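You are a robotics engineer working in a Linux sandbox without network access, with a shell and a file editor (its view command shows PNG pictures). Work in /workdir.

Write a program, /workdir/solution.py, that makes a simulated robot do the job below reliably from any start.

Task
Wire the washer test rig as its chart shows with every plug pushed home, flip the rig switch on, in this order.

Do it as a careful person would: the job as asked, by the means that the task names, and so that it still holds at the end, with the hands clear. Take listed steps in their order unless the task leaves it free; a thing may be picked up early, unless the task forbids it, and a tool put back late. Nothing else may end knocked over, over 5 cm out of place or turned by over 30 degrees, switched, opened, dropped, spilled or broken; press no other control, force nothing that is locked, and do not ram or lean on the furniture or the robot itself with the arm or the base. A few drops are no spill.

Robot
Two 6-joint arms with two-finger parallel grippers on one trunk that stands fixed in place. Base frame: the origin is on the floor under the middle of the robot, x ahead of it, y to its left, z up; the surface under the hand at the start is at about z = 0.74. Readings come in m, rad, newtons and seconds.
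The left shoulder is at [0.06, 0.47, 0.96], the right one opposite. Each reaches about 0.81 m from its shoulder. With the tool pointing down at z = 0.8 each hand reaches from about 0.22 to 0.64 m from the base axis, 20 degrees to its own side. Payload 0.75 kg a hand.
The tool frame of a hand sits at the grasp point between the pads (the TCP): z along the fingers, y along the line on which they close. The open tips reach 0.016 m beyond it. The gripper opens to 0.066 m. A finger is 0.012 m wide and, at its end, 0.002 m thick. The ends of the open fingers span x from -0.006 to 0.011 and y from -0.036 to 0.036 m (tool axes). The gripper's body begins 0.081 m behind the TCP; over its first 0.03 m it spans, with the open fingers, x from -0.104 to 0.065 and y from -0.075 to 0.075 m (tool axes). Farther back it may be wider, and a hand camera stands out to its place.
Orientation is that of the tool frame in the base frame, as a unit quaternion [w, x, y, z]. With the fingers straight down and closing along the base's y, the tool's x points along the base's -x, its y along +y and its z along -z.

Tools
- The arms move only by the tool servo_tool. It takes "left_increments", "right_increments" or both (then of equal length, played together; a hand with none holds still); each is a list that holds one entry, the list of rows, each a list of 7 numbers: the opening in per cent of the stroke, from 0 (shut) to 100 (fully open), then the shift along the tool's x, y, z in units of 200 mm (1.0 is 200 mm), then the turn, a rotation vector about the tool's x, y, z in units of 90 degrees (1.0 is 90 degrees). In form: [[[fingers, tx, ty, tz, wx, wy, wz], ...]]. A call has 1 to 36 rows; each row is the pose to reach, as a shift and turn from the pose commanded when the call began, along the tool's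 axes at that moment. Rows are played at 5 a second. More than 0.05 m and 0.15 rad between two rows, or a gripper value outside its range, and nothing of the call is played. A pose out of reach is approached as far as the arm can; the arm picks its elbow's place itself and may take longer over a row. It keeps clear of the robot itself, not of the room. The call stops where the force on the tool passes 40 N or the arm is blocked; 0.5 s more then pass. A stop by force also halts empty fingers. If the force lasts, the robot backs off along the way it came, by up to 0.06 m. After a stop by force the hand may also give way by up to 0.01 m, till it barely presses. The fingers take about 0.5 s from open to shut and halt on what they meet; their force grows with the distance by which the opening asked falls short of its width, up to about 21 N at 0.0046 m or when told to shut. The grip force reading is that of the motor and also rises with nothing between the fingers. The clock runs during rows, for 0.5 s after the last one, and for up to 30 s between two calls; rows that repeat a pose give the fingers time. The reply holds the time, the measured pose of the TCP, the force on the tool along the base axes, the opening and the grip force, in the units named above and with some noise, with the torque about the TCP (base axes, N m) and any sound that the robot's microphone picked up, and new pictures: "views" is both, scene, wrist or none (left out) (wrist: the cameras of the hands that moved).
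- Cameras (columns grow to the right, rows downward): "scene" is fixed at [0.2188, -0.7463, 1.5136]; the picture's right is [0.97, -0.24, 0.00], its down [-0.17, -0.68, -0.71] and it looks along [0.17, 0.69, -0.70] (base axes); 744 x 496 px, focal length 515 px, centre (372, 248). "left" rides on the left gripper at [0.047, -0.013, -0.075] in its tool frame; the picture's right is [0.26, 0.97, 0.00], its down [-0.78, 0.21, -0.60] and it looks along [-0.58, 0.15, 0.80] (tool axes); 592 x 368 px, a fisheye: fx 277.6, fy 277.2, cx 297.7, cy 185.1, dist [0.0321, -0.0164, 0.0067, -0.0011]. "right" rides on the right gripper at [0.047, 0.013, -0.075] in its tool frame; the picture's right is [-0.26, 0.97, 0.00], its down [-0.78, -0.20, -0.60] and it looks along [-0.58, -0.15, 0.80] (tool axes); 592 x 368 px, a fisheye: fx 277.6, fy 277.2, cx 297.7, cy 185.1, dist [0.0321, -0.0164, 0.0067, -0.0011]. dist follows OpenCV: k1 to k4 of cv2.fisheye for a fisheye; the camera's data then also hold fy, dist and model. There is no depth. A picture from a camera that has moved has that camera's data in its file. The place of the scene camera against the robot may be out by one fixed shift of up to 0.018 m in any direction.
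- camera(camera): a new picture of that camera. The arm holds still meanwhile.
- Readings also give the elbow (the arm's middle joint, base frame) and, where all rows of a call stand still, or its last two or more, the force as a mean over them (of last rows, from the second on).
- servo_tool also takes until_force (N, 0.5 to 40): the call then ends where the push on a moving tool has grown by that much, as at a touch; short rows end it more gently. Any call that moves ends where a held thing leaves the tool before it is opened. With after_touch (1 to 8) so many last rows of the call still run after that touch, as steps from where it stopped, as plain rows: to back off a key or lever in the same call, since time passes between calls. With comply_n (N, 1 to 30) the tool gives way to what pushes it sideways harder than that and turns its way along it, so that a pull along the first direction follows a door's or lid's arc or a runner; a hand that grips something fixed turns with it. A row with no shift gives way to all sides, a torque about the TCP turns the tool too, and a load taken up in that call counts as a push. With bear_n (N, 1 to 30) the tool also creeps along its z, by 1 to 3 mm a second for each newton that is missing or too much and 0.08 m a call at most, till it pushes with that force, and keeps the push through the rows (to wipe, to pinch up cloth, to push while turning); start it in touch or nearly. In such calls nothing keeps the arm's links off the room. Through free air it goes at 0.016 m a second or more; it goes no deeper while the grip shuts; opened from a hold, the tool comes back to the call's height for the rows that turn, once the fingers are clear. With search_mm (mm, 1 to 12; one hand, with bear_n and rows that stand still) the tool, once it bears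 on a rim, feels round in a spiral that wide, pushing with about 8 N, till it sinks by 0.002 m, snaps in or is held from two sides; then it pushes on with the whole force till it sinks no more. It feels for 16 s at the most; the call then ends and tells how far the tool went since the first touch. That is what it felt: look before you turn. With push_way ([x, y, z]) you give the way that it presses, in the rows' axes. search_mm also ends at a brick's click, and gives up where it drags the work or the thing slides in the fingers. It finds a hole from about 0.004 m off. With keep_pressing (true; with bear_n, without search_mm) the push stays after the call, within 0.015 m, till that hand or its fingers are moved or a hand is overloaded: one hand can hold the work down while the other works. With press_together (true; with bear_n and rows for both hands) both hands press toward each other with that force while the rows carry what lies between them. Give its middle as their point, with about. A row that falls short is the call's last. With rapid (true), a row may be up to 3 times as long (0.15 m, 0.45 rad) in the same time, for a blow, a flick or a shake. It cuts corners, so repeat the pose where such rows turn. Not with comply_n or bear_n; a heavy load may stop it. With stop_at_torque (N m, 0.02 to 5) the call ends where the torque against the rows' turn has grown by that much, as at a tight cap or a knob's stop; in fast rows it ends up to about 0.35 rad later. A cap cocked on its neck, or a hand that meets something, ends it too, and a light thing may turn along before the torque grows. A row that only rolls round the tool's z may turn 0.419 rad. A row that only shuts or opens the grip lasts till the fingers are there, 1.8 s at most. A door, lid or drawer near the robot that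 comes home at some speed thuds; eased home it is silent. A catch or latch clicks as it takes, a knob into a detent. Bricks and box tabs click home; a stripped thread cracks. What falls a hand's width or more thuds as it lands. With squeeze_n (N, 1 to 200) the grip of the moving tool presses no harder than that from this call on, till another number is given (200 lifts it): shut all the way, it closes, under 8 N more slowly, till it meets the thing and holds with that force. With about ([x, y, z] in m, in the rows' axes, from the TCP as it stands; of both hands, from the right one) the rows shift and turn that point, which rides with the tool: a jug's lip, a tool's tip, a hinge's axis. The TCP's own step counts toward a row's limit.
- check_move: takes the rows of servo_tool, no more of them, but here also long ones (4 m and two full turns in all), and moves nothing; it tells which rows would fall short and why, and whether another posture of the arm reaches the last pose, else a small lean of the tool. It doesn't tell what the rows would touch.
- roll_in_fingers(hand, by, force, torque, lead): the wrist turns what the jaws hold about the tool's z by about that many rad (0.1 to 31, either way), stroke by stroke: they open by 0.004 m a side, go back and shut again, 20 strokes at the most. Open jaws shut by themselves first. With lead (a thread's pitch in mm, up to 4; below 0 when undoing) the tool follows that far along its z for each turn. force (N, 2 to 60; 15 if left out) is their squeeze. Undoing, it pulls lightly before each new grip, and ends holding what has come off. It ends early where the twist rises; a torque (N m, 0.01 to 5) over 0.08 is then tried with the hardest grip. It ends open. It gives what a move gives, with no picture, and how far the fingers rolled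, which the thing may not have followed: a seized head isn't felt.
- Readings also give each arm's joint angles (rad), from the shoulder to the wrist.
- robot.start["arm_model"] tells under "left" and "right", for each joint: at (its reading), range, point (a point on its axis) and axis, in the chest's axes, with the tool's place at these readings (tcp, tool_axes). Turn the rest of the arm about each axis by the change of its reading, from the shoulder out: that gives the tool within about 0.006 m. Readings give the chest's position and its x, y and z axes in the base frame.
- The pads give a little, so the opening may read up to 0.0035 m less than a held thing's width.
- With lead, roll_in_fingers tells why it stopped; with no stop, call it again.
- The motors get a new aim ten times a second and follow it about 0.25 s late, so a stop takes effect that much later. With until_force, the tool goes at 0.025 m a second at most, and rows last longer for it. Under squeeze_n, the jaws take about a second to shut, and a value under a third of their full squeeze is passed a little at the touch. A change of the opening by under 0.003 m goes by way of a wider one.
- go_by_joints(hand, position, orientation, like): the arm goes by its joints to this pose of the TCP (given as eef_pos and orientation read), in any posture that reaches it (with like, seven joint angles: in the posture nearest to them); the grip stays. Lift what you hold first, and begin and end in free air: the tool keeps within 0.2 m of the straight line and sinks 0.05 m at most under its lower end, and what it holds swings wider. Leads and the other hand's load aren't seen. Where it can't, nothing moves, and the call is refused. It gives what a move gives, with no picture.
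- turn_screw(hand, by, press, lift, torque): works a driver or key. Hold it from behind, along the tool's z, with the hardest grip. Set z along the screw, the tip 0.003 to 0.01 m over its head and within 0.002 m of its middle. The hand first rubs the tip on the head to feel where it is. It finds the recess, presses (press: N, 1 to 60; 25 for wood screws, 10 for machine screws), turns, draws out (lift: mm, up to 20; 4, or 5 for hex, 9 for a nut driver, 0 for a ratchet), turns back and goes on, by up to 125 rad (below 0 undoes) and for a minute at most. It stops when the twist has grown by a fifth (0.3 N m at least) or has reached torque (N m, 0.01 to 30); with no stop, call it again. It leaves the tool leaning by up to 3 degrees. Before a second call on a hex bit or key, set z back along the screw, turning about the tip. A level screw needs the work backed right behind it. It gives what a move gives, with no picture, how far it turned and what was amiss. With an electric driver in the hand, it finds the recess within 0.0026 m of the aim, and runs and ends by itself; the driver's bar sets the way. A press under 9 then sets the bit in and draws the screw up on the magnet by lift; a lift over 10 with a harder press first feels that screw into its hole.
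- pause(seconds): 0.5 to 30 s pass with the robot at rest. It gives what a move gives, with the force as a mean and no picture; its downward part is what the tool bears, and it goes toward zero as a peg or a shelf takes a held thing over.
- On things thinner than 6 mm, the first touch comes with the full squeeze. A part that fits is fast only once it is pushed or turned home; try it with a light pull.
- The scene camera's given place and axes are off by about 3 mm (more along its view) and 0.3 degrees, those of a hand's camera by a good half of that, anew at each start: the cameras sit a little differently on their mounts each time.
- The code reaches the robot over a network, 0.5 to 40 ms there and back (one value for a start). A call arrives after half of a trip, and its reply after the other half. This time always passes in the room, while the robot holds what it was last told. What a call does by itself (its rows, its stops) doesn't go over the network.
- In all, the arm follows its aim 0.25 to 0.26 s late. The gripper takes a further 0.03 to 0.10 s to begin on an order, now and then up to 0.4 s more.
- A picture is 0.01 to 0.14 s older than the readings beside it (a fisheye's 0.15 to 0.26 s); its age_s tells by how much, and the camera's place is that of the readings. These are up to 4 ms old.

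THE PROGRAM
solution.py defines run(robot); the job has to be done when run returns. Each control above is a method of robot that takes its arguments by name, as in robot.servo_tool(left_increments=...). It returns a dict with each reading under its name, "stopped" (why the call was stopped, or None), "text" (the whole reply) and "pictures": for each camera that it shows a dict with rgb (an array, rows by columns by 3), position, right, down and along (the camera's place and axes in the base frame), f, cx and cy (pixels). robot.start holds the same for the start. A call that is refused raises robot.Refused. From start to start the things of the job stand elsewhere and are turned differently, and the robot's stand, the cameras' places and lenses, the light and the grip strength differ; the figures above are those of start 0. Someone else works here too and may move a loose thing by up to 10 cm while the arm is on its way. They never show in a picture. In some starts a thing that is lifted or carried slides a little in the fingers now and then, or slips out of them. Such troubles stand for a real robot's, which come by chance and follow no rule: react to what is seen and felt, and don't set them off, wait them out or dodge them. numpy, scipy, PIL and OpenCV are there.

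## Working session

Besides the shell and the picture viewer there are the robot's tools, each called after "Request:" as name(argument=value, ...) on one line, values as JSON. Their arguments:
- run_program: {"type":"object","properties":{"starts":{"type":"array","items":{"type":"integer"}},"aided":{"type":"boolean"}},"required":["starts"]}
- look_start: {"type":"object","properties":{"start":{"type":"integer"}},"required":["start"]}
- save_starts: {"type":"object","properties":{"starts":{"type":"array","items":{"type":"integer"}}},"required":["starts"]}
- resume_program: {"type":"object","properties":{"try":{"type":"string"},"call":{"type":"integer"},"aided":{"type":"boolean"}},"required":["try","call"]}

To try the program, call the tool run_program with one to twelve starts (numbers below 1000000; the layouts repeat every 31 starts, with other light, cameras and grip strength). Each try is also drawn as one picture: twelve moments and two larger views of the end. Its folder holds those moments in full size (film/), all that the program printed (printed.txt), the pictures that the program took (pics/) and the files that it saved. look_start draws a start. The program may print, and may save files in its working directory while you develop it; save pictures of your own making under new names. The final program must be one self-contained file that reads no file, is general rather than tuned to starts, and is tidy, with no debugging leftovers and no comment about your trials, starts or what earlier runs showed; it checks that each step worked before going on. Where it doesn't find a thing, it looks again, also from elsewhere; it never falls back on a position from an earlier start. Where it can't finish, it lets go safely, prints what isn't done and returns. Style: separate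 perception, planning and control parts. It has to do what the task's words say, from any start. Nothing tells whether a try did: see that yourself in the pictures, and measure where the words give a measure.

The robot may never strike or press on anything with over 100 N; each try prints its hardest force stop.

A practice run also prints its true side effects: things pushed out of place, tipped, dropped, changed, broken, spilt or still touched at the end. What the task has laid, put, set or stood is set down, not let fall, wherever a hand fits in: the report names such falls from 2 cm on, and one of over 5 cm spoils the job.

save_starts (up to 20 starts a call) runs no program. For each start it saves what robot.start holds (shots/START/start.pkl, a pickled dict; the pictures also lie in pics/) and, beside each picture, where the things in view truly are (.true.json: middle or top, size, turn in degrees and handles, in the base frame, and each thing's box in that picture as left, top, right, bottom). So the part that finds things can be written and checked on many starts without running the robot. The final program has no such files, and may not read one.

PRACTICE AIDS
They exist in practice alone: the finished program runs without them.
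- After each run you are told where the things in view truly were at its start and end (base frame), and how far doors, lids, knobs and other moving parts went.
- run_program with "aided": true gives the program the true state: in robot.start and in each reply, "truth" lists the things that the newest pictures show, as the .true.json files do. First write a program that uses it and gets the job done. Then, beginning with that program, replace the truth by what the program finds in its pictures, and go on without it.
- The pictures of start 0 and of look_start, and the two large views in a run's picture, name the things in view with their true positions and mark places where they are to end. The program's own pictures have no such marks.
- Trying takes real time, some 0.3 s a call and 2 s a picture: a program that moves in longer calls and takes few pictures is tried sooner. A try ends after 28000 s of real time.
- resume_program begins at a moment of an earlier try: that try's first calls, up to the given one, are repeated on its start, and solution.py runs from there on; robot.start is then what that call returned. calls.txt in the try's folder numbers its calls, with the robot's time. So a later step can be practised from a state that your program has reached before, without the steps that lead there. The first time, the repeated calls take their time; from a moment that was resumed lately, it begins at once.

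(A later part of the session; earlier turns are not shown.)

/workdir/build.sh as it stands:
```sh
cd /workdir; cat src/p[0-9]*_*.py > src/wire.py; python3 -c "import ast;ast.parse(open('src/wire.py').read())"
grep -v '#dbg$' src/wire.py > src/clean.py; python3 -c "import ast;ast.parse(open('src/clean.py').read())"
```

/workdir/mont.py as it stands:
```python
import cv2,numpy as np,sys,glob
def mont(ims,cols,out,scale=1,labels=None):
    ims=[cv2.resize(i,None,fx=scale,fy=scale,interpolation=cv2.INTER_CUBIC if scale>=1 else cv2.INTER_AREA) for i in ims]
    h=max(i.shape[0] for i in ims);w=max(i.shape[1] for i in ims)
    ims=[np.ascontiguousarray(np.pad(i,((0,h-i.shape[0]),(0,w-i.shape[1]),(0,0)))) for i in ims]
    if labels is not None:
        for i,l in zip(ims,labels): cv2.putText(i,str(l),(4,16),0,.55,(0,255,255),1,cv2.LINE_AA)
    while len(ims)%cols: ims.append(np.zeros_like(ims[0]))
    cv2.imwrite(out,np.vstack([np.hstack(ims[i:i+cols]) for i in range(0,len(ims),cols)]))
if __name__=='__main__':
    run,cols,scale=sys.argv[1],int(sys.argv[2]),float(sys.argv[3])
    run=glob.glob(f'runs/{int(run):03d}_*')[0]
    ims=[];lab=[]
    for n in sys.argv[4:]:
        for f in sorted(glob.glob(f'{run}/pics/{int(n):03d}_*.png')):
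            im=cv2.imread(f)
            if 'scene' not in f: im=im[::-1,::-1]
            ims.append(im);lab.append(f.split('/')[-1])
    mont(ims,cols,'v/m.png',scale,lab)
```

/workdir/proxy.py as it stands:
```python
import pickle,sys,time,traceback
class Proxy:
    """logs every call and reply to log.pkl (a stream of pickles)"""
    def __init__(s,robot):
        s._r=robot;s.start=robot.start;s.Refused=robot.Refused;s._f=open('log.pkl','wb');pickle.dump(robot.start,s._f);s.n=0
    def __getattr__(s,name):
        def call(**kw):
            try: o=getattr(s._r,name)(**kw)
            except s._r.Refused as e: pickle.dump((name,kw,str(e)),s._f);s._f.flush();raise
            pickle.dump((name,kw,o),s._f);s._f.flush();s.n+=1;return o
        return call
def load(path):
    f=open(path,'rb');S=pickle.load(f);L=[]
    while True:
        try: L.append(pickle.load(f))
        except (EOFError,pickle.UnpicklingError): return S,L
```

```bash
cd /workdir; cat src/p6_arm.py; cat src/p7_job.py
```

```text
# ======================================================================================
# Control: one arm
# ======================================================================================
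class Arm:
    """Moves one arm to true poses, allowing for its calibration and for the friction in its joints.

    A joint only turns once its command leads it by enough to beat the friction.  `lead` is the
    estimate of command minus reading, so that a joint that is to turn back is first told to cross
    that dead band.
    """
    DEAD_BAND = np.array([0.0025, 0.012, 0.006, 0.0025, 0.0027, 0.003])
    STIFFNESS = 220
    MAX_ROWS = 36
    ROW_UNITS = np.array([0.2] * 3 + [np.pi / 2] * 3)

    def __init__(self, robot, hand, calibration):
        self.robot, self.hand, self.calibration = robot, hand, calibration
        self.chain = calibration.chains[hand]
        self.side = 1 if hand == "left" else -1
        self.grip = FULL_OPENING
        self.lead = np.zeros(6)
        self.mount = None
        self.trim = np.eye(4)
        self.note(robot.start)

    def note(self, reply):
        """Take in the readings of a reply; the tool's pose tells the joints more finely than they read."""
        self.reply = reply
        self.opening = reply[f"{self.hand}_opening"]
        self.force = np.array(reply[f"{self.hand}_force"])  #dbg
        coarse = np.array(reply[f"{self.hand}_joint angles"])[self.chain.used]
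        turn = Rotation.from_quat(np.roll(reply[f"{self.hand}_orientation"], -1)).as_matrix()
        tool, points, axes = self.chain.lines(coarse)
        trust = np.array([1e4] * 3 + [1.6e3] * 3)
        rates = turn_rates(points, axes, tool) * trust[:, None]
        error = twist(inv(tool) @ pose(reply[f"{self.hand}_eef_pos"], turn)) * trust
        self.joints = coarse + np.linalg.solve(rates.T @ rates + 2e3 ** 2 * np.eye(6), rates.T @ error)

    @property
    def tool(self):
        return self.calibration.tool(self.hand, self.joints) @ self.trim

    def trim_to(self, view):
        """Take up what the calibration misses hereabouts, from the pose of a picture just taken."""
        if self.mount is not None:
            self.trim = inv(self.calibration.tool(self.hand, self.joints)) @ view.pose @ self.mount

    def joints_for(self, goal):
        """The joint readings at which the tool is truly at `goal`, or None if it can't get there."""
        offsets = self.calibration.offsets(self.hand)
        joints = self.chain.reach(self.calibration.rig @ goal @ inv(self.trim))
        return None if joints is None or self.chain.room(joints - offsets).min() < 0 else joints - offsets

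    def band(self, joints):
        """The leads at which each joint begins to turn down and up; the shoulder's grows with its load."""
        points = self.chain.lines(joints)[1]
        low = -self.DEAD_BAND.copy()
        low[1] = -0.002 - 0.078 * norm((points[2] + points[4])[:2] / 2 - points[1, :2])
        return low, self.DEAD_BAND

    def lead_for(self, joints, turn):
        low, high = self.band(joints)
        return np.where(turn > 0.0007, high, np.where(turn < -0.0007, low, np.clip(self.lead, low, high)))

    def rows_through(self, aims):
        """The commands with more put between them, so that no step is too long for a row."""
        rows = [self.joints + self.lead]
        for aim in aims:
            change = twist(inv(self.chain.tool(rows[-1])) @ self.chain.tool(aim))
            rows += list(np.linspace(rows[-1], aim, int(max(norm(change[:3]) / 0.045, norm(change[3:]) / 0.135)) + 2)[1:])
        return rows[1:]

    def play(self, aims, grip, **options):
        """Send commands, given as joint angles, in as few calls as may be; False if they were stopped."""
        aims, self.grip = self.rows_through(aims), grip
        while aims:
            count = len(aims) if len(aims) <= self.MAX_ROWS else self.MAX_ROWS - 6
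            batch, aims = aims[:count], aims[count:]
            origin = inv(self.chain.tool(self.joints + self.lead))
            rows = [[100 * grip / FULL_OPENING, *(twist(origin @ self.chain.tool(aim)) / self.ROW_UNITS).tolist()]
                    for aim in batch]
            try:
                self.note(self.robot.servo_tool(**{f"{self.hand}_increments": [rows]}, **({} if aims else options)))
            except self.robot.Refused as refusal:
                raise Trouble(f"a move was refused ({refusal})") from refusal
            if self.reply["stopped"]:
                self.lead = np.zeros(6)
                return False
            self.lead = batch[-1] - self.joints
        return True

    def move(self, *goals, grip=None, speed=0.15, hold=2, free=True, **options):
        """Go through poses, evenly in the joints, at `speed` (m/s); `free` says that nothing is touched."""
        target, aims = self.joints, []
        for goal in goals:
            start, target = target, self.joints_for(goal)
            if target is None:
                raise Trouble(f"the {self.hand} arm can't reach a pose")
            change = twist(inv(self.chain.tool(start)) @ self.chain.tool(target))
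            count = max(norm(change[:3]) * 5 / speed, norm(change[3:]) / 0.1, np.abs(target - start).max() / 0.15)
            ends = [joints + self.lead_for(joints, target - start) for joints in (start, target)]
            aims += list(np.linspace(*ends, int(count) + 2)[1:])
        done = self.play(aims + aims[-1:] * hold, self.grip if grip is None else grip, **options)
        if done and free:
            turned = self.joints - start
            self.lead = self.lead_for(self.joints, turned * (np.abs(turned) > 0.003))
        return done

    def miss(self, goal, point):
        """How far a point that rides with the tool is from where `goal` puts it."""
        return apply(self.tool, point) - apply(goal, point)

    def approach(self, start, goal, point, within, tries, **options):
        """Bring a point to within a box round its goal; each new try comes from `start`, so friction acts alike."""
        self.move(goal, hold=1, **options)
        log("   near", self.miss(goal, point) * 1000)  #dbg
        for _ in range(tries):
            if (np.abs(self.miss(goal, point)) < within).all():
                break
            self.move(start @ inv(goal) @ start, start, speed=0.04)
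            self.move(goal, hold=1, speed=0.04)
            log("   near", self.miss(goal, point) * 1000)  #dbg

    def set_grip(self, grip, rows=3, **options):
        return self.play([self.joints + self.lead] * rows, grip, **options)

    def shove(self, distance, force):
        """Advance the command into the rig by a distance, and by as much again as adds a force that way."""
        tool, points, axes = self.chain.lines(self.joints)
        rates = turn_rates(points, axes, tool)
        way = np.r_[self.tool[0, :3], 0, 0, 0]
        aim = self.joints + self.lead
        further = aim + np.linalg.lstsq(rates, distance * way, rcond=1e-3)[0] + force * way @ rates / self.STIFFNESS
        return self.play([(aim + further) / 2, further, further], self.grip)

    def relax(self):
        """Stop pressing on whatever is touched."""
        self.play([self.joints + self.lead / 2, self.joints, self.joints], self.grip)

    def holds_plug(self):
        return self.grip == 0 and 2 * PLUG_HALF[2] - 0.0035 < self.opening < 2 * PLUG_HALF[1] + 0.0015

    def holds_it_on_side(self):
        return self.opening < 2 * PLUG_HALF[2] + 0.001

    def heard(self, sound):
        return any(line.startswith("heard") and sound in line for line in self.reply["text"].splitlines())


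# ======================================================================================
# Control: getting about and looking
# ======================================================================================
class Hands:
    """Both arms, of which one at a time is over the bench, and what their cameras have seen."""

    def __init__(self, robot):
        self.calibration = Calibration({hand: Chain(robot.start, hand) for hand in ("left", "right")})
        self.arms = [Arm(robot, hand, self.calibration) for hand in self.calibration.chains]
        self.eyes = Eyes(self.calibration)
        self.unparked = list(self.arms)
        self.sockets = []

    def from_base(self, tool):
        return inv(self.calibration.rig) @ tool

    def back_out(self, arm):
        if way := way_out(arm):
            arm.move(*way, speed=0.08, hold=0)

    def park(self, arm):
        self.back_out(arm)
        arm.move(*way_up(arm), self.from_base(hand_pose([0.30, 0.45 * arm.side, 1.02], 5)), speed=0.2, hold=0)
        self.unparked = [other for other in self.unparked if other is not arm]

    def travel(self, arm, goal, grip=FULL_OPENING):
        """Bring a hand to a pose over the bench, with the other one out of the way, and look."""
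        for other in self.unparked:
            if other is not arm:
                self.park(other)
        self.unparked = [arm]
        self.back_out(arm)
        way = way_up(arm) if norm(arm.tool[:2, 3] - goal[:2, 3]) > 0.06 else []
        if not arm.move(*way, goal, grip=grip, speed=0.2, views="wrist"):
            arm.move(*way_up(arm), goal, speed=0.1, views="wrist")
        return self.look(arm)

    def look(self, arm):
        if arm.hand not in arm.reply["pictures"]:
            arm.set_grip(arm.grip, 1, views="wrist")
        view = self.eyes.place(arm.hand, arm.joints, arm.reply["pictures"][arm.hand])
        if view:
            arm.trim_to(view)
            if not arm.holds_plug():
                self.eyes.note_plugs(view, self.sockets)
        return view

    def look_at(self, place, away, arm=None, tilt=12, yaw=0):
        """Look at a place between the open fingers, if it may be with this arm, tilt and heading."""
        return self.travel(*vantage(self.arms, arm or self.unparked[-1], place, away, tilt, yaw))

    def look_from(self, arm, place, tilts, yaw=0):
        """Look from a place at the first of some tilts that is in reach; None if there is none."""
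        tools = within_reach(arm, [hand_pose(place, tilt, yaw) for tilt in tilts])
        return self.travel(arm, tools[0]) if tools else None

    def find_rig(self, arm):
        for x, y, z, tilt in ((0.36, 0.2, 0.96, 35), (0.34, 0.08, 0.98, 30), (0.34, 0.3, 0.94, 40), (0.3, 0.15, 1, 25)):
            if self.travel(arm, self.from_base(hand_pose([x, y * arm.side, z], tilt)), grip=0):
                return
        raise Trouble(f"the {arm.hand} hand's camera didn't find the rig")

    def read_chart(self, arm, chart, aside, z):
        """Look at the chart between the fingers, if it isn't read yet."""
        place = [-0.18, chart.y + aside, z]
        if not chart.is_read() and (view := self.look_from(arm, place, (22, 30, 38), -8 * arm.side)):
            chart.read(view, self.calibration.rig)
            log("chart", len(chart.colours), len(chart.names), chart.y)  #dbg

    def survey(self):
        """Find the rig with each hand, read its plates and the chart, and see where the plugs lie."""
        chart = Chart()
        for arm in self.arms:
            self.find_rig(arm)
            views = [self.look_from(arm, [-0.15, 0.03 * arm.side, 0.14], (40, 30))]
            self.read_chart(arm, chart, 0, 0.25)
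            views += [self.look_from(arm, [-0.17, y * arm.side, 0.17], (0, 10, 20, 30)) for y in (0.08, 0.25, 0.42)]
            arm.mount = find_mount([view for view in views if view], arm.chain.tool(arm.joints))
        for arm, z, aside in itertools.product(self.arms[::-1], (0.22, 0.29), (0, 0.09, -0.09, 0.04, -0.04)):
            self.read_chart(arm, chart, aside, z)
        for away, y in itertools.product((0.08, 0.05, 0.12), PLATE_SOCKETS):
            if y not in self.eyes.plates.values():
                self.look_at([0, y, SOCKET_Z + 0.02], away, tilt=36)
        if not chart.is_read() or len(self.eyes.plates) < len(PLATE_SOCKETS):
            raise Trouble("the chart or the plates could not be read")
        for letter, y in CONTROLLER_SOCKETS.items():
            colour, name = chart.colours[letter], chart.names[letter]
            self.sockets += [Socket(letter, y, colour), Socket(name, self.eyes.plates[name], colour)]

    def search(self):
        """Look over the bench from one place after another until every loose plug is known."""
        for x, z, spots in ((-0.17, 0.17, (0.08, 0.25, 0.42)), (-0.11, 0.14, (0.0, 0.16, 0.33, 0.5)),
                            (-0.25, 0.16, (0.04, 0.2, 0.36, 0.52))):
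            for arm, y in itertools.product(self.arms, spots):
                sides = {np.sign(sum(socket.y for socket in self.sockets if socket.colour == colour))
                         for colour in self.eyes.missing(self.sockets)}
                if arm.side in sides or sides and y < 0.2:
                    self.look_from(arm, [x, y * arm.side, z], (0, 10, 20, 30))

    def find_again(self, view, plug, within):
        """A loose plug as this picture shows it."""
        found = nearest(loose_plugs(view, plug.colour, 0.22), plug.at, within)
        if found is None:
            self.eyes.forget(plug)
            snap(view, plug.pose, "lost")  #dbg
            raise Trouble(f"the {plug.colour} plug isn't where it was")
        log("  seen", found.at * 1000, heading(found.pose), "fit", found.fit, "up", found.pose[2, 2], "marks", view.n)  #dbg
        snap(view, found.pose, "seen")  #dbg
        return found


# ======================================================================================
# Control: the job
# ======================================================================================
MAX_TRIES = 7
MAX_WIPES = 3
# Where one try after another aims a plug's nose: toward the arm's own side, and up.
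FEED_OFFSETS = np.array([(0.3, 0.3), (1, 1), (1.5, 2.2), (0, 0), (0, -2), (-1.5, 0)]) / 1000


class Wirer(Hands):
    """Does the job step by step, and checks each step."""

    # ---------------------------------------------------------------- taking a plug
    def plan(self, plug, socket, view):
        solids = solids_of(self.sockets)
        plan = plan_move(self.arms, plug, socket.home, solids)
        if plan is None or plan.cost > 7 or plug.is_raised and plug.is_on_side:
            plan = plan_relay(self.arms, plug, socket, solids, view) or plan
        if plan is None:
            raise Trouble(f"no hand can take the {plug.colour} plug")
        log("  plan", plan.arm.hand, plan.cost, plan.tilt, plan.setback, plan.swivel, plan.goal[:3, 3] * 1000)  #dbg
        return plan

    def stroke(self, arm, entry, end):
        """Come down with the fingers shut, and sweep sideways."""
        arm.move(entry @ pose([0, 0, -0.03]), grip=0, speed=0.08)
        arm.move(entry @ pose([0, 0, -0.008]), speed=0.08, hold=1)
        arm.move(entry, end, speed=0.04, hold=1, free=False)
        log("  stroke", (apply(entry, FINGERTIP)) * 1000, apply(end, FINGERTIP) * 1000, arm.miss(end, FINGERTIP) * 1000, arm.force)  #dbg

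    def uncover(self, plug, plan, views):
        """Sweep other leads off a plug; returns the plug and the latest picture of it."""
        taken, view = leads_over(views, plug, np.arange(0.004, 0.04, 0.002), 0.036), views[-1]
        solids, place = solids_of(self.sockets), plug.at
        for gap in (0.001, -0.0005, -0.0015, -0.0025):
            if norm(plug.at - place) > 0.005 or not (stroke := clearing_stroke(taken, plug, plan, gap, solids)):
                break
            self.stroke(plan.arm, *stroke[:2])
            opening = HOVER_OPENING if clearance(stroke[2], HOVER_OPENING, solids) > 0.002 else RELEASE_OPENING
            plan.arm.move(stroke[2], grip=opening, speed=0.04, free=False, views="wrist")
            view = self.look(plan.arm)
            plug = self.find_again(view, plug, 0.03)
            taken = leads_over([view], plug, [0.0105, 0.0125], PLUG_HALF[1] - 0.002)
        return plug, view

    def close_on(self, arm, plug, tool, opening):
        """Lower the open fingers round a plug, to the pose `tool`, and shut them."""
        above = tool @ pose([0, 0, -0.016])
        is_low = norm(arm.miss(above, FINGERTIP)) < 0.012
        arm.approach(above @ pose([0, 0, -0.008]), above, FINGERTIP, 0.002, 0 if is_low else 2, grip=opening, speed=0.08)
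        arm.move(tool, speed=0.05, hold=1, free=False)
        log("  down", arm.miss(tool, FINGERTIP) * 1000, arm.force)  #dbg
        if norm(arm.miss(tool, FINGERTIP)) < 0.006:
            arm.set_grip(0)
        log("  shut", arm.opening * 1000)  #dbg
        if not arm.holds_plug():
            arm.set_grip(opening)
            arm.move(tool @ pose([0, 0, -HOVER]), speed=0.08)
            raise Trouble(f"the fingers didn't get hold of the {plug.colour} plug")

    def pick(self, plug, plan, overview):
        """Take a plug off the bench as planned; returns the tool's pose in the plug's frame."""
        arm = plan.arm
        view = self.travel(arm, plan.tool_at(plug) @ pose([0, 0, -HOVER]), grip=HOVER_OPENING)
        plug = self.find_again(view, plug, 0.025)
        if plug.is_raised:
            tool, opening = plan.tool_at(plug), RELEASE_OPENING
        elif plug.is_on_side:
            self.stroke(arm, *tipping_stroke(plug, plan))
            raise Trouble(f"the {plug.colour} plug lay on its side")
        else:
            plug, view = self.uncover(plug, plan, [overview, view])
            tool, opening = fitted_grasp(plug, plan, room_beside(view, plug))
        log("  room", np.array(room_beside(view, plug)) * 1000)  #dbg
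        if pose_cost(arm, tool, opening, solids_of(self.sockets)) == np.inf:
            raise Trouble(f"the {plug.colour} plug lies otherwise than it seemed")
        self.close_on(arm, plug, tool, opening)
        self.eyes.forget(plug)
        grasp = squared_grasp(plug, plan.swivel, arm.tool)
        drawn_out = arm.tool @ inv(grasp) @ pose([-0.028, 0, 0.002]) @ grasp
        if nose_is_covered(view, plug) and strain(arm, drawn_out) < np.inf:
            log("  drawn out")  #dbg
            arm.move(drawn_out, speed=0.05, hold=1, free=False)
        return grasp

    # ---------------------------------------------------------------- with a plug in the hand
    def carry(self, arm, path, grasp, **options):
        """Take the held plug along a path, leaving out what strains the arm."""
        arrived = arm.move(*within_reach(arm, [way @ grasp for way in path[:-1]]), path[-1] @ grasp, speed=0.1, **options)
        if not arm.holds_plug():
            raise Trouble("the plug slipped out of the fingers")
        if not arrived:
            raise Trouble("the hand was held back")

    def measure_grasp(self, arm, colour, grasp):
        """The tool's pose in the frame of the held plug, as the camera shows it."""
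        view = self.look(arm)
        plug = held_plug(view, colour, arm.tool @ inv(grasp))
        log("  held", plug.fit, twist(grasp @ inv(arm.tool) @ plug.pose) * 1000, "marks", view.n)  #dbg
        snap(view, plug.pose, "held")  #dbg
        return inv(plug.pose) @ arm.tool if plug.fit > 0.5 else grasp

    def let_go(self, arm):
        """Open the fingers, draw the hand back along them, and look."""
        arm.relax()
        for _ in range(3):
            if arm.opening < RELEASE_OPENING - 0.005:
                arm.set_grip(RELEASE_OPENING, 2)
        arm.move(arm.tool @ pose([0, 0, -HOVER]), speed=0.08, views="wrist")
        return self.look(arm)

    def lay_down(self, arm, tool, grasp):
        """Set the held plug on the bench, with the tool turned as at `tool` and at its place."""
        tool = on_bench(tool, grasp)
        way = [pose([min(CARRY_X - arm.tool[0, 3], 0), 0, 0]) @ arm.tool, pose([0, 0, CARRY_Z - PLUG_HALF[2]]) @ tool]
        arm.move(*within_reach(arm, way), pose([0, 0, 0.008]) @ tool, speed=0.1, hold=1)
        arm.move(tool, speed=0.04, free=False)
        self.let_go(arm)

    def enter(self, arm, aim, grasp):
        """Feed the nose in as if the socket were where `aim` puts the plug; True if it went in."""
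        def tool_at(depth):
            return pose([depth - NOSE_LENGTH, 0, 0]) @ aim @ grasp

        nose = apply(inv(grasp), NOSE_TIP)
        arm.approach(tool_at(-0.011), tool_at(-0.004), nose, [0.003, 0.0012, 0.0013], 3, speed=0.04)
        arm.move(tool_at(0.009), speed=0.02, hold=1, free=False)
        log("   feed", (apply(arm.tool, nose) - [0, *aim[1:3, 3]]) * 1000, arm.force)  #dbg
        if apply(arm.tool, nose)[0] < 0.004:
            arm.shove(0.002, 0)
            log("   feed", (apply(arm.tool, nose) - [0, *aim[1:3, 3]]) * 1000, arm.force)  #dbg
        return apply(arm.tool, nose)[0] > 0.004 and arm.holds_plug()

    def push_home(self, arm, socket, grasp):
        """Push a plug whose nose is in its socket until it snaps; False if it proves not to be in."""
        nose = apply(inv(grasp), NOSE_TIP)
        for distance, force in [(0.003, 4)] + [(0.0012, 2)] * 10:
            moved = arm.heard("snap") or arm.shove(distance, force)
            depth, *aside = apply(arm.tool, nose) - [0, socket.y, SOCKET_Z]
            log("   push", np.r_[depth, aside] * 1000, arm.force, moved, arm.heard("snap"))  #dbg
            socket.latched = arm.heard("snap")
            if socket.latched or not moved or depth > NOSE_LENGTH + 0.003 or not arm.holds_plug():
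                break
            if depth < 0.0055 and norm(aside) > 0.003:
                return False
        return socket.latched or depth > 0.0055 or not moved

    def insert(self, arm, socket, grasp):
        """Bring the held plug to its socket and push it in; it is still held afterward."""
        before = pose([-NOSE_LENGTH - STAND_OFF, 0, 0]) @ socket.home
        path = carry_path(arm.tool @ inv(grasp), socket.home)
        for outward, up in FEED_OFFSETS:
            self.carry(arm, [*path, pose([-0.008, 0, 0]) @ before, before], grasp, views="wrist")
            grasp, path = self.measure_grasp(arm, socket.colour, grasp), []
            if pose_cost(arm, socket.home @ grasp, 2 * PLUG_HALF[1], solids_of(self.sockets)) == np.inf:
                break
            aim = pose([0, arm.side * outward, up]) @ socket.home
            if self.enter(arm, aim, grasp) and self.push_home(arm, socket, grasp):
                if socket.latched or socket.wipes == MAX_WIPES:
                    return
                socket.wipes += 1
                arm.relax()
                path = wiping_path(socket)
        raise Trouble(f"the {socket.colour} plug didn't go into {socket.name}")

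    # ---------------------------------------------------------------- plugs that are in
    def push_again(self, plug, socket):
        """Take hold of a plug that stands out of its socket and push it; returns a picture of it."""
        plan = plan_move(self.arms, plug, socket.home, solids_of(other for other in self.sockets if other is not socket))
        if plan is None:
            raise Trouble(f"no hand can take the plug in {socket.name}")
        grasp = grasp_pose(plan.tilt, plan.setback)
        view = self.travel(plan.arm, level(plug.pose) @ grasp @ pose([0, 0, -HOVER]), grip=RELEASE_OPENING)
        plug = seated_plug(view, socket.colour, socket.home)
        if socket.has_home(plug) or plug.fit < 0.5:
            return view
        self.close_on(plan.arm, plug, level(plug.pose) @ grasp, RELEASE_OPENING)
        self.push_home(plan.arm, socket, inv(level(plug.pose)) @ plan.arm.tool)
        return self.let_go(plan.arm)

    def secure(self, socket, view):
        """See that a plug is home: look from elsewhere if it doesn't show well, and push again if it stands out."""
        fits = []
        for tilt, yaw in ((24, 0), (36, 15), (12, -15), (24, 0), (None, None)):
            plug = seated_plug(view, socket.colour, socket.home)
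            log("  seated", socket.name, plug.fit, twist(inv(socket.home) @ plug.pose) * 1000)  #dbg
            snap(view, plug.pose, "in " + socket.name)  #dbg
            fits.append(plug.fit)
            if socket.has_home(plug):
                socket.latched = True
                return
            if max(fits[-2:]) < 0.25 and len(fits) > 1:
                socket.filled = socket.latched = False
                raise Trouble(f"there is no plug in {socket.name}")
            if plug.fit > 0.6:
                socket.latched = False
                view = self.push_again(plug, socket) if tilt else view
            elif tilt:
                view = self.look_at(socket.home[:3, 3], 0.05, tilt=tilt, yaw=yaw)

    def inspect(self):
        """Look once more at every plug that was put in, since later work may have pulled on its lead."""
        side = self.unparked[-1].side
        unseen = sorted((socket for socket in self.sockets if socket.filled), key=lambda socket: -side * socket.y)
        while unseen:
            first = unseen[0]
            near = [socket for socket in unseen if abs(socket.y - first.y) < 0.11]
            view = self.look_at([-PLUG_HALF[0], np.mean([socket.y for socket in near]), SOCKET_Z], 0.09, tilt=24)
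            for socket in near:
                plug = seated_plug(view, socket.colour, socket.home)
                log("  inspect", socket.name, plug.fit, twist(inv(socket.home) @ plug.pose) * 1000)  #dbg
                snap(view, plug.pose, "ok " + socket.name)  #dbg
                if socket.has_home(plug):
                    socket.latched = True
                    unseen.remove(socket)
            if first in unseen:
                unseen.remove(first)
                self.attempt(self.secure, first, self.look_at(first.home[:3, 3], 0.05, tilt=24))

    # ---------------------------------------------------------------- the wiring
    def attempt(self, action, *arguments):
        """Do a step that may fail; False if it did."""
        try:
            action(*arguments)
        except Trouble as trouble:
            print(f"Setback: {trouble}.")
            log("TROUBLE", trouble)  #dbg
            return False
        return True

    def wire(self, plug, socket):
        """One try at bringing a plug into its socket, or at least to a better place on the bench."""
        log("wire", plug.colour, socket.name, plug.at * 1000, heading(plug.pose))  #dbg
        likely = plan_move(self.arms, plug, socket.home, FIXED_SOLIDS, (20, 35))
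        overview = self.look_at(plug.at, 0.11, likely and likely.arm)
        plug = self.find_again(overview, plug, 0.12)
        plan = self.plan(plug, socket, overview)
        grasp = self.pick(plug, plan, overview)
        arm, picked_at = plan.arm, plan.arm.tool
        try:
            if plan.goal[2, 3] < SOCKET_Z:
                self.carry(arm, lifting_path(picked_at @ inv(grasp), -0.07), grasp)
                return self.lay_down(arm, plan.goal @ grasp, grasp)
            if arm.holds_it_on_side():
                raise Trouble(f"the {plug.colour} plug rolled over in the fingers")
            self.insert(arm, socket, grasp)
        except Trouble:
            if arm.holds_plug():
                self.lay_down(arm, picked_at, grasp)
            raise
        socket.filled = True
        self.secure(socket, self.let_go(arm))

    def wire_all(self):
        """Fill the empty sockets, as far as their plugs can be found and the tries last."""
        while empty := [socket for socket in self.sockets if not socket.filled and socket.tries < MAX_TRIES]:
            self.search()
            pairs = [pair for pair in pair_up(self.sockets, self.eyes.loose) if pair[1] in empty]
            if not pairs:
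                return
            plug, socket = next_pair(pairs, self.sockets, self.unparked[-1].side)
            socket.tries += 1
            socket.setbacks += not self.attempt(self.wire, plug, socket)

    # ---------------------------------------------------------------- the switch
    def flip_switch(self):
        """Push the lever over with the shut fingertips, a little farther at each try; True once it is on."""
        arm, tool = switch_pose(self.arms)
        watch = pose([-0.03, 0, 0.045]) @ tool
        for end in (-0.002, 0, 0.002):
            if switch_is_on(self.travel(arm, watch)):
                return True
            arm.move(pose([-0.034, 0, 0.004]) @ tool, grip=0, speed=0.08)
            arm.approach(pose([-0.032, 0, 0]) @ tool, pose([-0.022, 0, 0]) @ tool, FINGERTIP, 0.0015, 2, speed=0.05)
            for x in np.linspace(-0.010, end, 3):
                moved = arm.move(pose([x, 0, 0]) @ tool, speed=0.03, hold=1, free=False)
                log("   flip", apply(arm.tool, FINGERTIP) * 1000, arm.force)  #dbg
                if arm.heard("click") or not moved:
                    break
            arm.move(pose([-0.02, 0, 0.003]) @ tool, watch, speed=0.08)
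        return switch_is_on(self.travel(arm, watch))

    def is_wired(self):
        return bool(self.sockets) and all(socket.latched for socket in self.sockets)


def run(robot):
    robot = Proxy(robot)  #dbg
    wirer = Wirer(robot)
    switched_on = False
    try:
        wirer.survey()
        for _ in range(4):
            wirer.wire_all()
            wirer.inspect()
            if wirer.is_wired():
                switched_on = wirer.flip_switch()
                break
    except Trouble as trouble:
        print(f"Stopped: {trouble}.")
    for arm in wirer.unparked:
        wirer.attempt(wirer.park, arm)
    if switched_on:
        print("Done: every plug is home and the rig is switched on.")
    else:
        unwired = [socket.name for socket in wirer.sockets if not socket.latched] if wirer.sockets else ["all"]
        print(f"Not done: the rig is not switched on; sockets left to wire: {', '.join(unwired) or 'none'}.")
```

```bash
cd /workdir; cat vw.py; cat summ.py; cat devtools.py; grep -n "wire\|TROUBLE\|stroke\|seen" runs/021_start74/log.txt | head -80
```

```text
import sys,glob,pickle,numpy as np
from mont import mont
from proxy import load
run=glob.glob(f'runs/*{sys.argv[1]}')[0] if 'start' in sys.argv[1] else glob.glob(f'runs/{int(sys.argv[1]):03d}_*')[0]
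S,L=load(run+'/log.pkl');ims=[];lab=[]
for n in sys.argv[4:]:
    for h,p in L[int(n)-1][2]['pictures'].items():
        im=np.clip(255*(p['rgb'][...,::-1]/255.)**.75,0,255).astype(np.uint8)
        ims.append(im if h=='scene' else im[::-1,::-1]);lab.append(f'{n} {h}')
mont(ims,int(sys.argv[2]),'v/m.png',float(sys.argv[3]),lab)
import sys,glob,re,numpy as np
for d in sorted(sum([glob.glob(f'runs/{int(a):03d}_*') for a in sys.argv[1:]],[])):
    L=open(d+'/log.txt').read().splitlines();print('==',d,L[-1][:15])
    cur='';mx=0;near=0;snaps=0
    for i,l in enumerate(L):
        b=l[15:].strip();w=b.split()
        if not w: continue
        n=[float(x) for x in re.findall(r'-?\d+\.?\d*',b)]
        if w[0]=='wire': cur=' '.join(b.split('[')[0].split()[1:])
        show=False
        if w[0] in('TROUBLE','STOPPED','REFUSED','stroke','drawn') or w[0]=='TEXT' and 'click' not in b: show=True
        if w[0]=='mount': show=n[3]>.8
        if w[0]=='chart': show=n[1]<6
        if w[0]=='plan': show=n[0]>4.5 or n[-1]<40
        if w[0]=='seen': show=n[4]<.78
        if w[0]=='held': show=n[0]<.62 or abs(n[1])>3.5 or abs(n[2])>1 or abs(n[3])>3.5 or abs(n[5])>100
        if w[0]=='feed': show=n[0]<4
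        if w[0]=='down': show=np.linalg.norm(n[:3])>3
        if w[0]=='push':
            mx=max(mx,np.linalg.norm(n[3:6]));snaps+=b.endswith('True')
            show=not b.endswith('True') and 'push' not in L[i+1]
        if w[0] in('seated','inspect'): show=n[0]<.7 or n[1]<-1.8
        if w[0]=='near': near+=1
        if w[0]=='switch': show=.15<n[0]<.85
        if show: print(l[:4],cur,'|',b[:130])
    print('  max push %.0f near %d snaps %d'%(mx,near,snaps))
import pickle,time,os,sys,numpy as np,cv2
np.set_printoptions(suppress=True,linewidth=200,precision=1)
N=[0,0.];T0=time.time();IMS=[]
def log(*a):
    with open('log.txt','a') as f:
        print('%4d %4.0f %4.0f'%(N[0],N[1],time.time()-T0),*[('%.3f'%x if abs(x)<1 else '%.1f'%x) if isinstance(x,float) else x for x in a],file=f)
def _apply(T,P): return np.asarray(P)@T[:3,:3].T+T[:3,3]
def snap(v,P,tag,size=150,span=.04):
    u=v.project(P[:3,3]);r=span/np.linalg.norm(P[:3,3]-v.pose[:3,3])*v.focal[0];s=size/2/r
    A=np.array([[-s,0,size/2+s*u[0]],[0,-s,size/2+s*u[1]]])
    im=cv2.warpAffine(np.clip(255*(v.rgb[...,::-1]/255.)**.7,0,255).astype(np.uint8),A,(size,size),flags=cv2.INTER_CUBIC)
    X=np.array([[x,y,z] for x in (-.0133,.0133) for y in (-.0093,.0093) for z in (-.0073,.0073)]+[[.026,y,.004] for y in (-.006,.006)])
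    if tag!='switch':
        for a in (v.project(_apply(P,X))@A[:,:2].T+A[:,2]).round().astype(int): cv2.circle(im,tuple(a),1,(255,255,255),-1)
    cv2.putText(im,f'{N[0]} {tag}',(2,12),0,.4,(0,255,255),1,cv2.LINE_AA);IMS.append(im)
    L=IMS+[IMS[0]*0]*(-len(IMS)%12)
    cv2.imwrite('crops.jpg',np.vstack([np.hstack(L[i:i+12]) for i in range(0,len(L),12)]),[1,90])
class Proxy:
    def __init__(s,robot):
        s._r=robot;s.start=robot.start;s.Refused=robot.Refused;s._f=open('log.pkl','wb');pickle.dump(robot.start,s._f)
    def __getattr__(s,name):
        def call(**kw):
            try: o=getattr(s._r,name)(**kw)
            except s._r.Refused as e: log('REFUSED',e);raise
            pickle.dump((name,kw,o),s._f);s._f.flush();N[0]+=1;N[1]=o.get('t',N[1])
            if o.get('stopped'): log('STOPPED',o['stopped'][:150])
            for l in o['text'].split('\n'):
                if not l.startswith(('left','right','t:','chest','stop','heard: snap','picture')) and l.strip(): log('TEXT',l[:200])
            return o
        return call
2:   2  467  360 wire RED B [-89.7  22.1  33.8] -45.2
3:   3  470  364   seen [-85.3  15.9  26.7] 136.8 fit 0.990 up -0.398 marks 5
5:   4  479  370   seen [-86.5  15.7  27.4] -43.3 fit 0.907 up 0.383 marks 0
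12:  14  501  410 wire RED B [-139.2   40.9   10.1] 147.1
13:  16  504  414   seen [-139.7   40.3   10.5] 149.5 fit 0.723 up -0.025 marks 11
15:  17  512  420   seen [-139.3   39.7   13.9] -34.0 fit 0.794 up -0.008 marks 0
16:  20  523  436   stroke [-127.8   53.6   20.5] [-142.3   32.    20.5] [ 1.6 -0.7 -0.2] [-3.8  6.5  3.3]
17:  20  523  436 TROUBLE the RED plug lay on its side
19:  20  523  436 wire RED B [-139.7   40.3   10.5] 149.5
20:  22  527  443   seen [-137.6   40.7    8.7] -33.4 fit 0.958 up 0.034 marks 9
22:  23  531  445   seen [-139.2   39.9   11.7] -33.3 fit 0.852 up -0.012 marks 5
23:  26  535  450   stroke [-128.3   54.3   17.9] [-142.6   32.6   17.9] [ 1.1 -0.5  0.2] [-3.9  6.8  3.5]
24:  26  535  450 TROUBLE the RED plug lay on its side
26:  26  535  450 wire RED B [-139.2   39.9   11.7] -33.3
27:  28  539  455   seen [-137.7   41.2    8.9] -33.9 fit 0.954 up 0.033 marks 9
29:  29  543  458   seen [-139.1   40.4   11.6] -33.5 fit 0.879 up -0.008 marks 5
30:  32  548  463   stroke [-128.2   54.7   17.8] [-142.5   33.    17.8] [ 2.1 -0.5  0.3] [-2.7  6.4  1.8]
31:  32  548  463 TROUBLE the RED plug lay on its side
33:  32  548  463 wire RED B [-139.1   40.4   11.6] -33.5
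34:  34  552  468   seen [-137.1   41.4    8.6] -34.9 fit 0.934 up 0.040 marks 9
36:  35  555  471   seen [-139.    40.8   11.7] -34.8 fit 0.830 up -0.014 marks 5
37:  38  560  476   stroke [-127.7   55.    17.9] [-142.5   33.6   17.9] [ 1.3  0.2 -0.6] [-4.2  6.   2.5]
38:  38  560  476 TROUBLE the RED plug lay on its side
40:  38  560  476 wire RED B [-139.    40.8   11.7] -34.8
41:  40  564  481   seen [-136.3   41.7    8.7] 141.1 fit 0.897 up -0.023 marks 9
43:  41  572  488   seen [-139.1   41.    13.4] 144.0 fit 0.816 up 0.017 marks 0
44:  44  578  496   stroke [-151.2   27.5   20. ] [-135.9   48.6   20. ] [-1.3 -1.2  1. ] [ 10.5 -10.9  -4.2]
45:  44  578  496 TROUBLE the RED plug lay on its side
55:  50  597  524 TROUBLE there is no plug in A
63:  54  611  535 wire BLUE A [-29.1 142.4  21.4] 3.7
64:  56  616  540   seen [-28.4 143.1  20.3] 3.4 fit 0.985 up 0.980 marks 6
66:  57  619  544   seen [-29.2 143.1  21.3] 3.3 fit 0.973 up 0.979 marks 0
```

```bash
cd /workdir; sh build.sh; cp src/clean.py solution.py; python3 -c "import solution"; cat rebuild.py; ls runs/021_start74
```

```text
"""dev: run an earlier try's own code on its logged replies up to call n, and hand its state to the present code."""
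import sys,types,pickle,os
from proxy import load
def rebuild(G,robot,run,n):
    d='/workdir/runs/'+run;S,L=load(d+'/log.pkl');L=L[:n]
    old=types.ModuleType('old');sys.modules['old']=old
    exec(open(d+'/solution.py').read(),old.__dict__)
    old.log=old.snap=lambda *a,**k:None;old.Proxy=lambda r:r
    class Stop(BaseException): pass
    class Fake:
        start=S;Refused=robot.Refused;i=0
        def servo_tool(s,**kw):
            if s.i==n: raise Stop
            s.i+=1;return L[s.i-1][2]
    loc={}
    try: old.run(Fake())
    except Stop:
        tb=sys.exc_info()[2]
        while tb: loc[tb.tb_frame.f_code.co_name]=dict(tb.tb_frame.f_locals);tb=tb.tb_next
    w=loc['run']['wirer']
    for o in [w,w.eyes,w.calibration,*w.arms,*w.sockets,*w.eyes.marks,*w.calibration.chains.values(),*sum(w.eyes.loose.values(),[])]: o.__class__=G[type(o).__name__]
    for a in w.arms: a.robot=robot
    w.calibration.sightings=[s[:2]+(getattr(s[2],"read",s[2]),)+s[3:] for s in w.calibration.sightings]
    return w,loc
calls.txt
crops.jpg
film
film.png
log.pkl
log.txt
pics
printed.txt
solution.py
```

Request:
run_program(starts=[108,109,110,111])

```text
start 108: the program ran to its end; ended at 370 s after 213 calls; force stops 0; side effects: none; picture: runs/022_start108/film.png
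truly, at the start (base frame, m): blue lead middle [0.278, 0.175, 0.726]; blue plug middle [0.429, -0.007, 0.748], turned -87.0 degrees; blue plug middle [0.381, 0.389, 0.748], turned -82.0 degrees; green lead middle [0.289, 0.192, 0.743]; green plug middle [0.382, 0.043, 0.748], turned -92.0 degrees; green plug middle [0.393, 0.333, 0.748], turned -92.0 degrees; red lead middle [0.378, 0.22, 0.743]; red plug middle [0.407, 0.11, 0.748], turned -113.0 degrees; red plug middle [0.477, 0.276, 0.748], turned -113.0 degrees; yellow lead middle [0.364, -0.322, 0.743]; yellow plug middle [0.378, -0.21, 0.748], turned -59.0 degrees; yellow plug middle [0.47, -0.365, 0.748], turned -59.0 degrees; orange lead middle [0.317, -0.298, 0.744]; orange plug middle [0.399, -0.142, 0.748], turned -82.0 degrees; orange plug middle [0.436, -0.43, 0.748], turned -84.0 degrees; purple lead middle [0.34, -0.273, 0.743]
truly, at the end (base frame, m): blue lead middle [0.379, 0.196, 0.754]; blue plug middle [0.526, 0.06, 0.786], turned -89.0 degrees; blue plug middle [0.526, 0.345, 0.786], turned -90.0 degrees; green lead middle [0.435, 0.086, 0.767]; green plug middle [0.526, -0.072, 0.786], turned -90.0 degrees; green plug middle [0.526, 0.245, 0.786], turned -89.0 degrees; red lead middle [0.449, 0.08, 0.773]; red plug middle [0.526, 0.016, 0.786], turned -90.0 degrees; red plug middle [0.526, 0.145, 0.786], turned -90.0 degrees; yellow lead middle [0.445, -0.203, 0.771]; yellow plug middle [0.526, -0.245, 0.786], turned -90.0 degrees; orange lead middle [0.418, -0.232, 0.76]; orange plug middle [0.526, -0.345, 0.786], turned -90.0 degrees; purple lead middle [0.405, -0.24, 0.754]; purple plug middle [0.526, -0.028, 0.786], turned -90.0 degrees; purple plug middle [0.525, -0.445, 0.786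], turned -89.0 degrees
Done: every plug is home and the rig is switched on.

start 109: the program ran to its end; ended at 369 s after 205 calls; force stops 0; side effects: none; picture: runs/022_start109/film.png
truly, at the start (base frame, m): blue lead middle [0.297, 0.288, 0.742]; blue plug middle [0.4, 0.075, 0.748], turned -97.0 degrees; blue plug middle [0.447, 0.472, 0.748], turned -97.0 degrees; green lead middle [0.325, 0.263, 0.743]; green plug middle [0.429, 0.121, 0.748], turned -88.0 degrees; green plug middle [0.419, 0.411, 0.748], turned -88.0 degrees; red lead middle [0.373, 0.267, 0.743]; red plug middle [0.454, 0.187, 0.748], turned -82.0 degrees; red plug middle [0.429, 0.365, 0.748], turned -82.0 degrees; yellow lead middle [0.356, -0.18, 0.743]; yellow plug middle [0.45, -0.117, 0.748], turned -110.0 degrees; yellow plug middle [0.392, -0.288, 0.748], turned -109.0 degrees; orange lead middle [0.336, -0.204, 0.743]; orange plug middle [0.411, -0.044, 0.748], turned -80.0 degrees; orange plug middle [0.461, -0.33, 0.748], turned -81.0 degrees; purple lead middle [0.294, -0.221, 0.742]
truly, at the end (base frame, m): blue lead middle [0.377, 0.3, 0.754]; blue plug middle [0.526, 0.16, 0.786], turned -90.0 degrees; blue plug middle [0.526, 0.445, 0.786], turned -91.0 degrees; green lead middle [0.434, 0.185, 0.768]; green plug middle [0.526, 0.345, 0.786], turned -90.0 degrees; red lead middle [0.449, 0.18, 0.77]; red plug middle [0.525, 0.245, 0.786], turned -90.0 degrees; yellow lead middle [0.446, -0.1, 0.767]; orange lead middle [0.429, -0.142, 0.761]; orange plug middle [0.526, -0.245, 0.786], turned -90.0 degrees; purple lead middle [0.399, -0.14, 0.755]; purple plug middle [0.526, -0.345, 0.786], turned -90.0 degrees
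Done: every plug is home and the rig is switched on.

start 110: the program ran to its end; ended at 366 s after 201 calls; force stops 0; side effects: none; picture: runs/022_start110/film.png
truly, at the start (base frame, m): blue lead middle [0.266, 0.224, 0.715]; blue plug middle [0.378, 0.02, 0.748], turned -95.0 degrees; blue plug middle [0.396, 0.419, 0.748], turned -90.0 degrees; green lead middle [0.295, 0.204, 0.743]; green plug middle [0.417, 0.078, 0.748], turned -80.0 degrees; green plug middle [0.368, 0.364, 0.748], turned -80.0 degrees; red lead middle [0.403, 0.204, 0.743]; red plug middle [0.479, 0.12, 0.748], turned -85.0 degrees; red plug middle [0.464, 0.3, 0.748], turned -85.0 degrees; yellow lead middle [0.338, -0.238, 0.745]; yellow plug middle [0.41, -0.153, 0.748], turned -93.0 degrees; yellow plug middle [0.408, -0.313, 0.748], turned -79.0 degrees; orange lead middle [0.338, -0.257, 0.746]; orange plug middle [0.401, -0.099, 0.748], turned -77.0 degrees; orange plug middle [0.469, -0.376, 0.748], turned -79.0 degrees; purple lead middle [0.361, -0.281, 0.743]
truly, at the end (base frame, m): blue lead middle [0.377, 0.249, 0.755]; blue plug middle [0.526, 0.11, 0.786], turned -90.0 degrees; blue plug middle [0.525, 0.395, 0.786], turned -91.0 degrees; green lead middle [0.439, 0.137, 0.758]; green plug middle [0.525, -0.022, 0.786], turned -90.0 degrees; green plug middle [0.526, 0.295, 0.786], turned -90.0 degrees; red lead middle [0.449, 0.13, 0.771]; red plug middle [0.526, 0.066, 0.786], turned -90.0 degrees; red plug middle [0.525, 0.195, 0.786], turned -90.0 degrees; yellow lead middle [0.446, -0.149, 0.766]; yellow plug middle [0.526, -0.11, 0.786], turned -90.0 degrees; yellow plug middle [0.526, -0.195, 0.785], turned -90.0 degrees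; orange lead middle [0.429, -0.195, 0.761]; orange plug middle [0.526, -0.066, 0.786], turned -90.0 degrees; orange plug middle [0.526, -0.295, 0.786], turned -90.0 degrees; purple lead middle [0.402, -0.194, 0.754]
Done: every plug is home and the rig is switched on.

start 111: the program ran to its end; ended at 378 s after 214 calls; force stops 0; side effects: none; picture: runs/022_start111/film.png
truly, at the start (base frame, m): blue lead middle [0.272, 0.177, 0.743]; blue plug middle [0.4, -0.022, 0.748], turned -90.0 degrees; blue plug middle [0.398, 0.378, 0.748], turned -90.0 degrees; green lead middle [0.28, 0.19, 0.743]; green plug middle [0.368, 0.039, 0.748], turned -95.0 degrees; green plug middle [0.391, 0.327, 0.748], turned -90.0 degrees; red lead middle [0.306, 0.173, 0.743]; red plug middle [0.379, 0.093, 0.748], turned -80.0 degrees; red plug middle [0.37, 0.273, 0.748], turned -80.0 degrees; yellow lead middle [0.303, -0.273, 0.745]; yellow plug middle [0.403, -0.23, 0.748], turned -122.0 degrees; yellow plug middle [0.327, -0.381, 0.748], turned -113.0 degrees; orange lead middle [0.299, -0.301, 0.743]; orange plug middle [0.355, -0.136, 0.748], turned -74.0 degrees; orange plug middle [0.431, -0.416, 0.748], turned -74.0 degrees; purple lead middle [0.245, -0.303, 0.742]
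truly, at the end (base frame, m): blue lead middle [0.329, 0.197, 0.754]; blue plug middle [0.476, 0.06, 0.786], turned -90.0 degrees; blue plug middle [0.476, 0.345, 0.786], turned -90.0 degrees; green lead middle [0.383, 0.086, 0.768]; green plug middle [0.476, -0.072, 0.786], turned -90.0 degrees; green plug middle [0.475, 0.244, 0.786], turned -89.0 degrees; red lead middle [0.4, 0.081, 0.771]; red plug middle [0.476, 0.016, 0.786], turned -90.0 degrees; red plug middle [0.476, 0.145, 0.786], turned -90.0 degrees; yellow lead middle [0.395, -0.204, 0.77]; yellow plug middle [0.475, -0.16, 0.786], turned -91.0 degrees; yellow plug middle [0.476, -0.245, 0.786], turned -90.0 degrees; orange lead middle [0.369, -0.234, 0.76]; orange plug middle [0.476, -0.116, 0.786], turned -90.0 degrees; orange plug middle [0.476, -0.345, 0.786], turned -89.0 degrees; purple lead middle [0.349, -0.239, 0.756]
Done: every plug is home and the rig is switched on.
```

View /workdir/runs/022_start110/film.png

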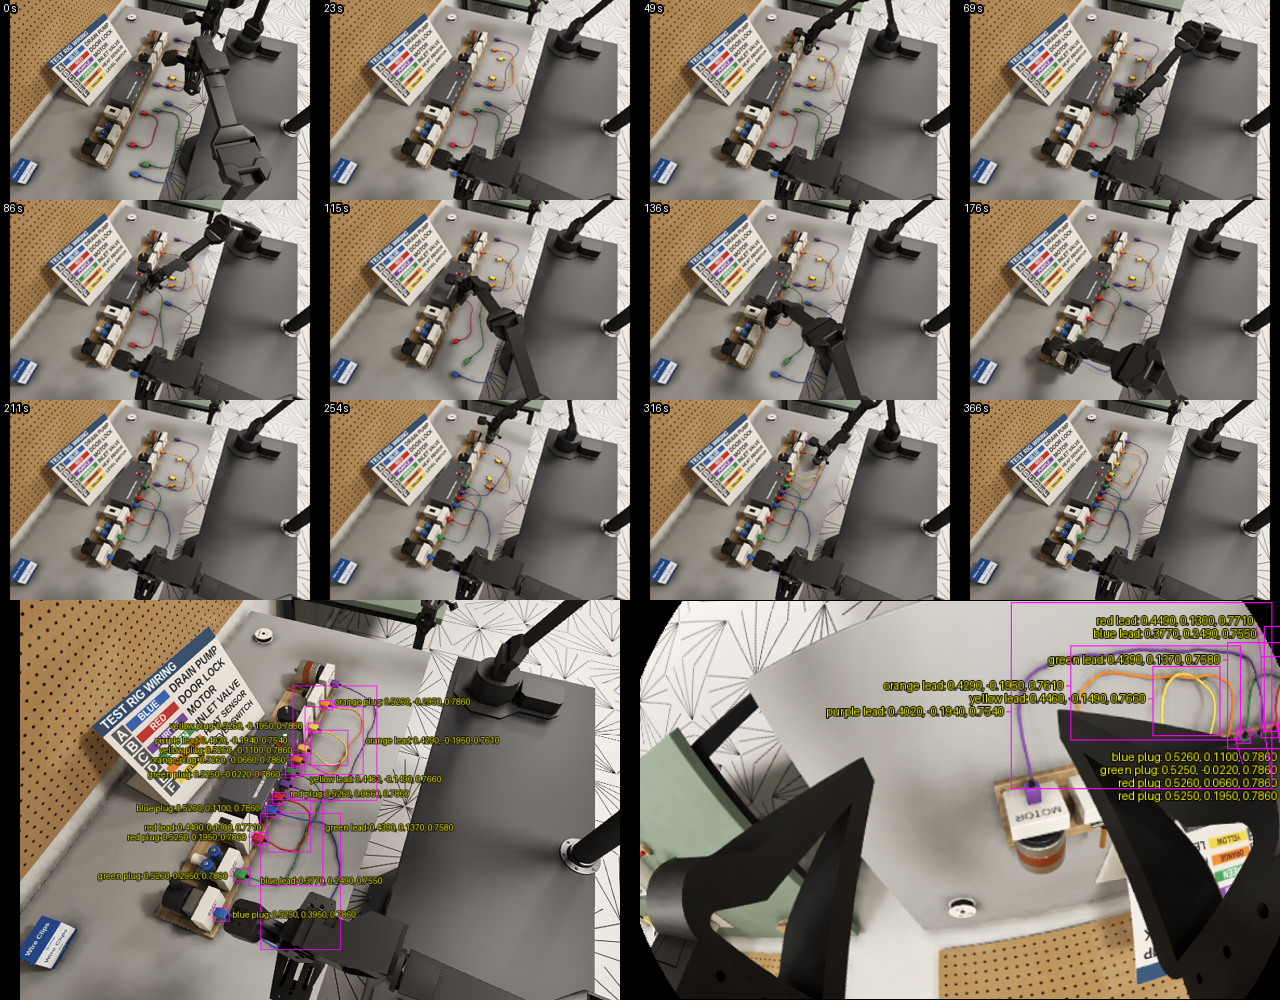

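```bash
cd /workdir; python3 vw.py 021_start74 3 0.8 17 20 22 23 26 27 41 44 45
```

```text
(no output)
```

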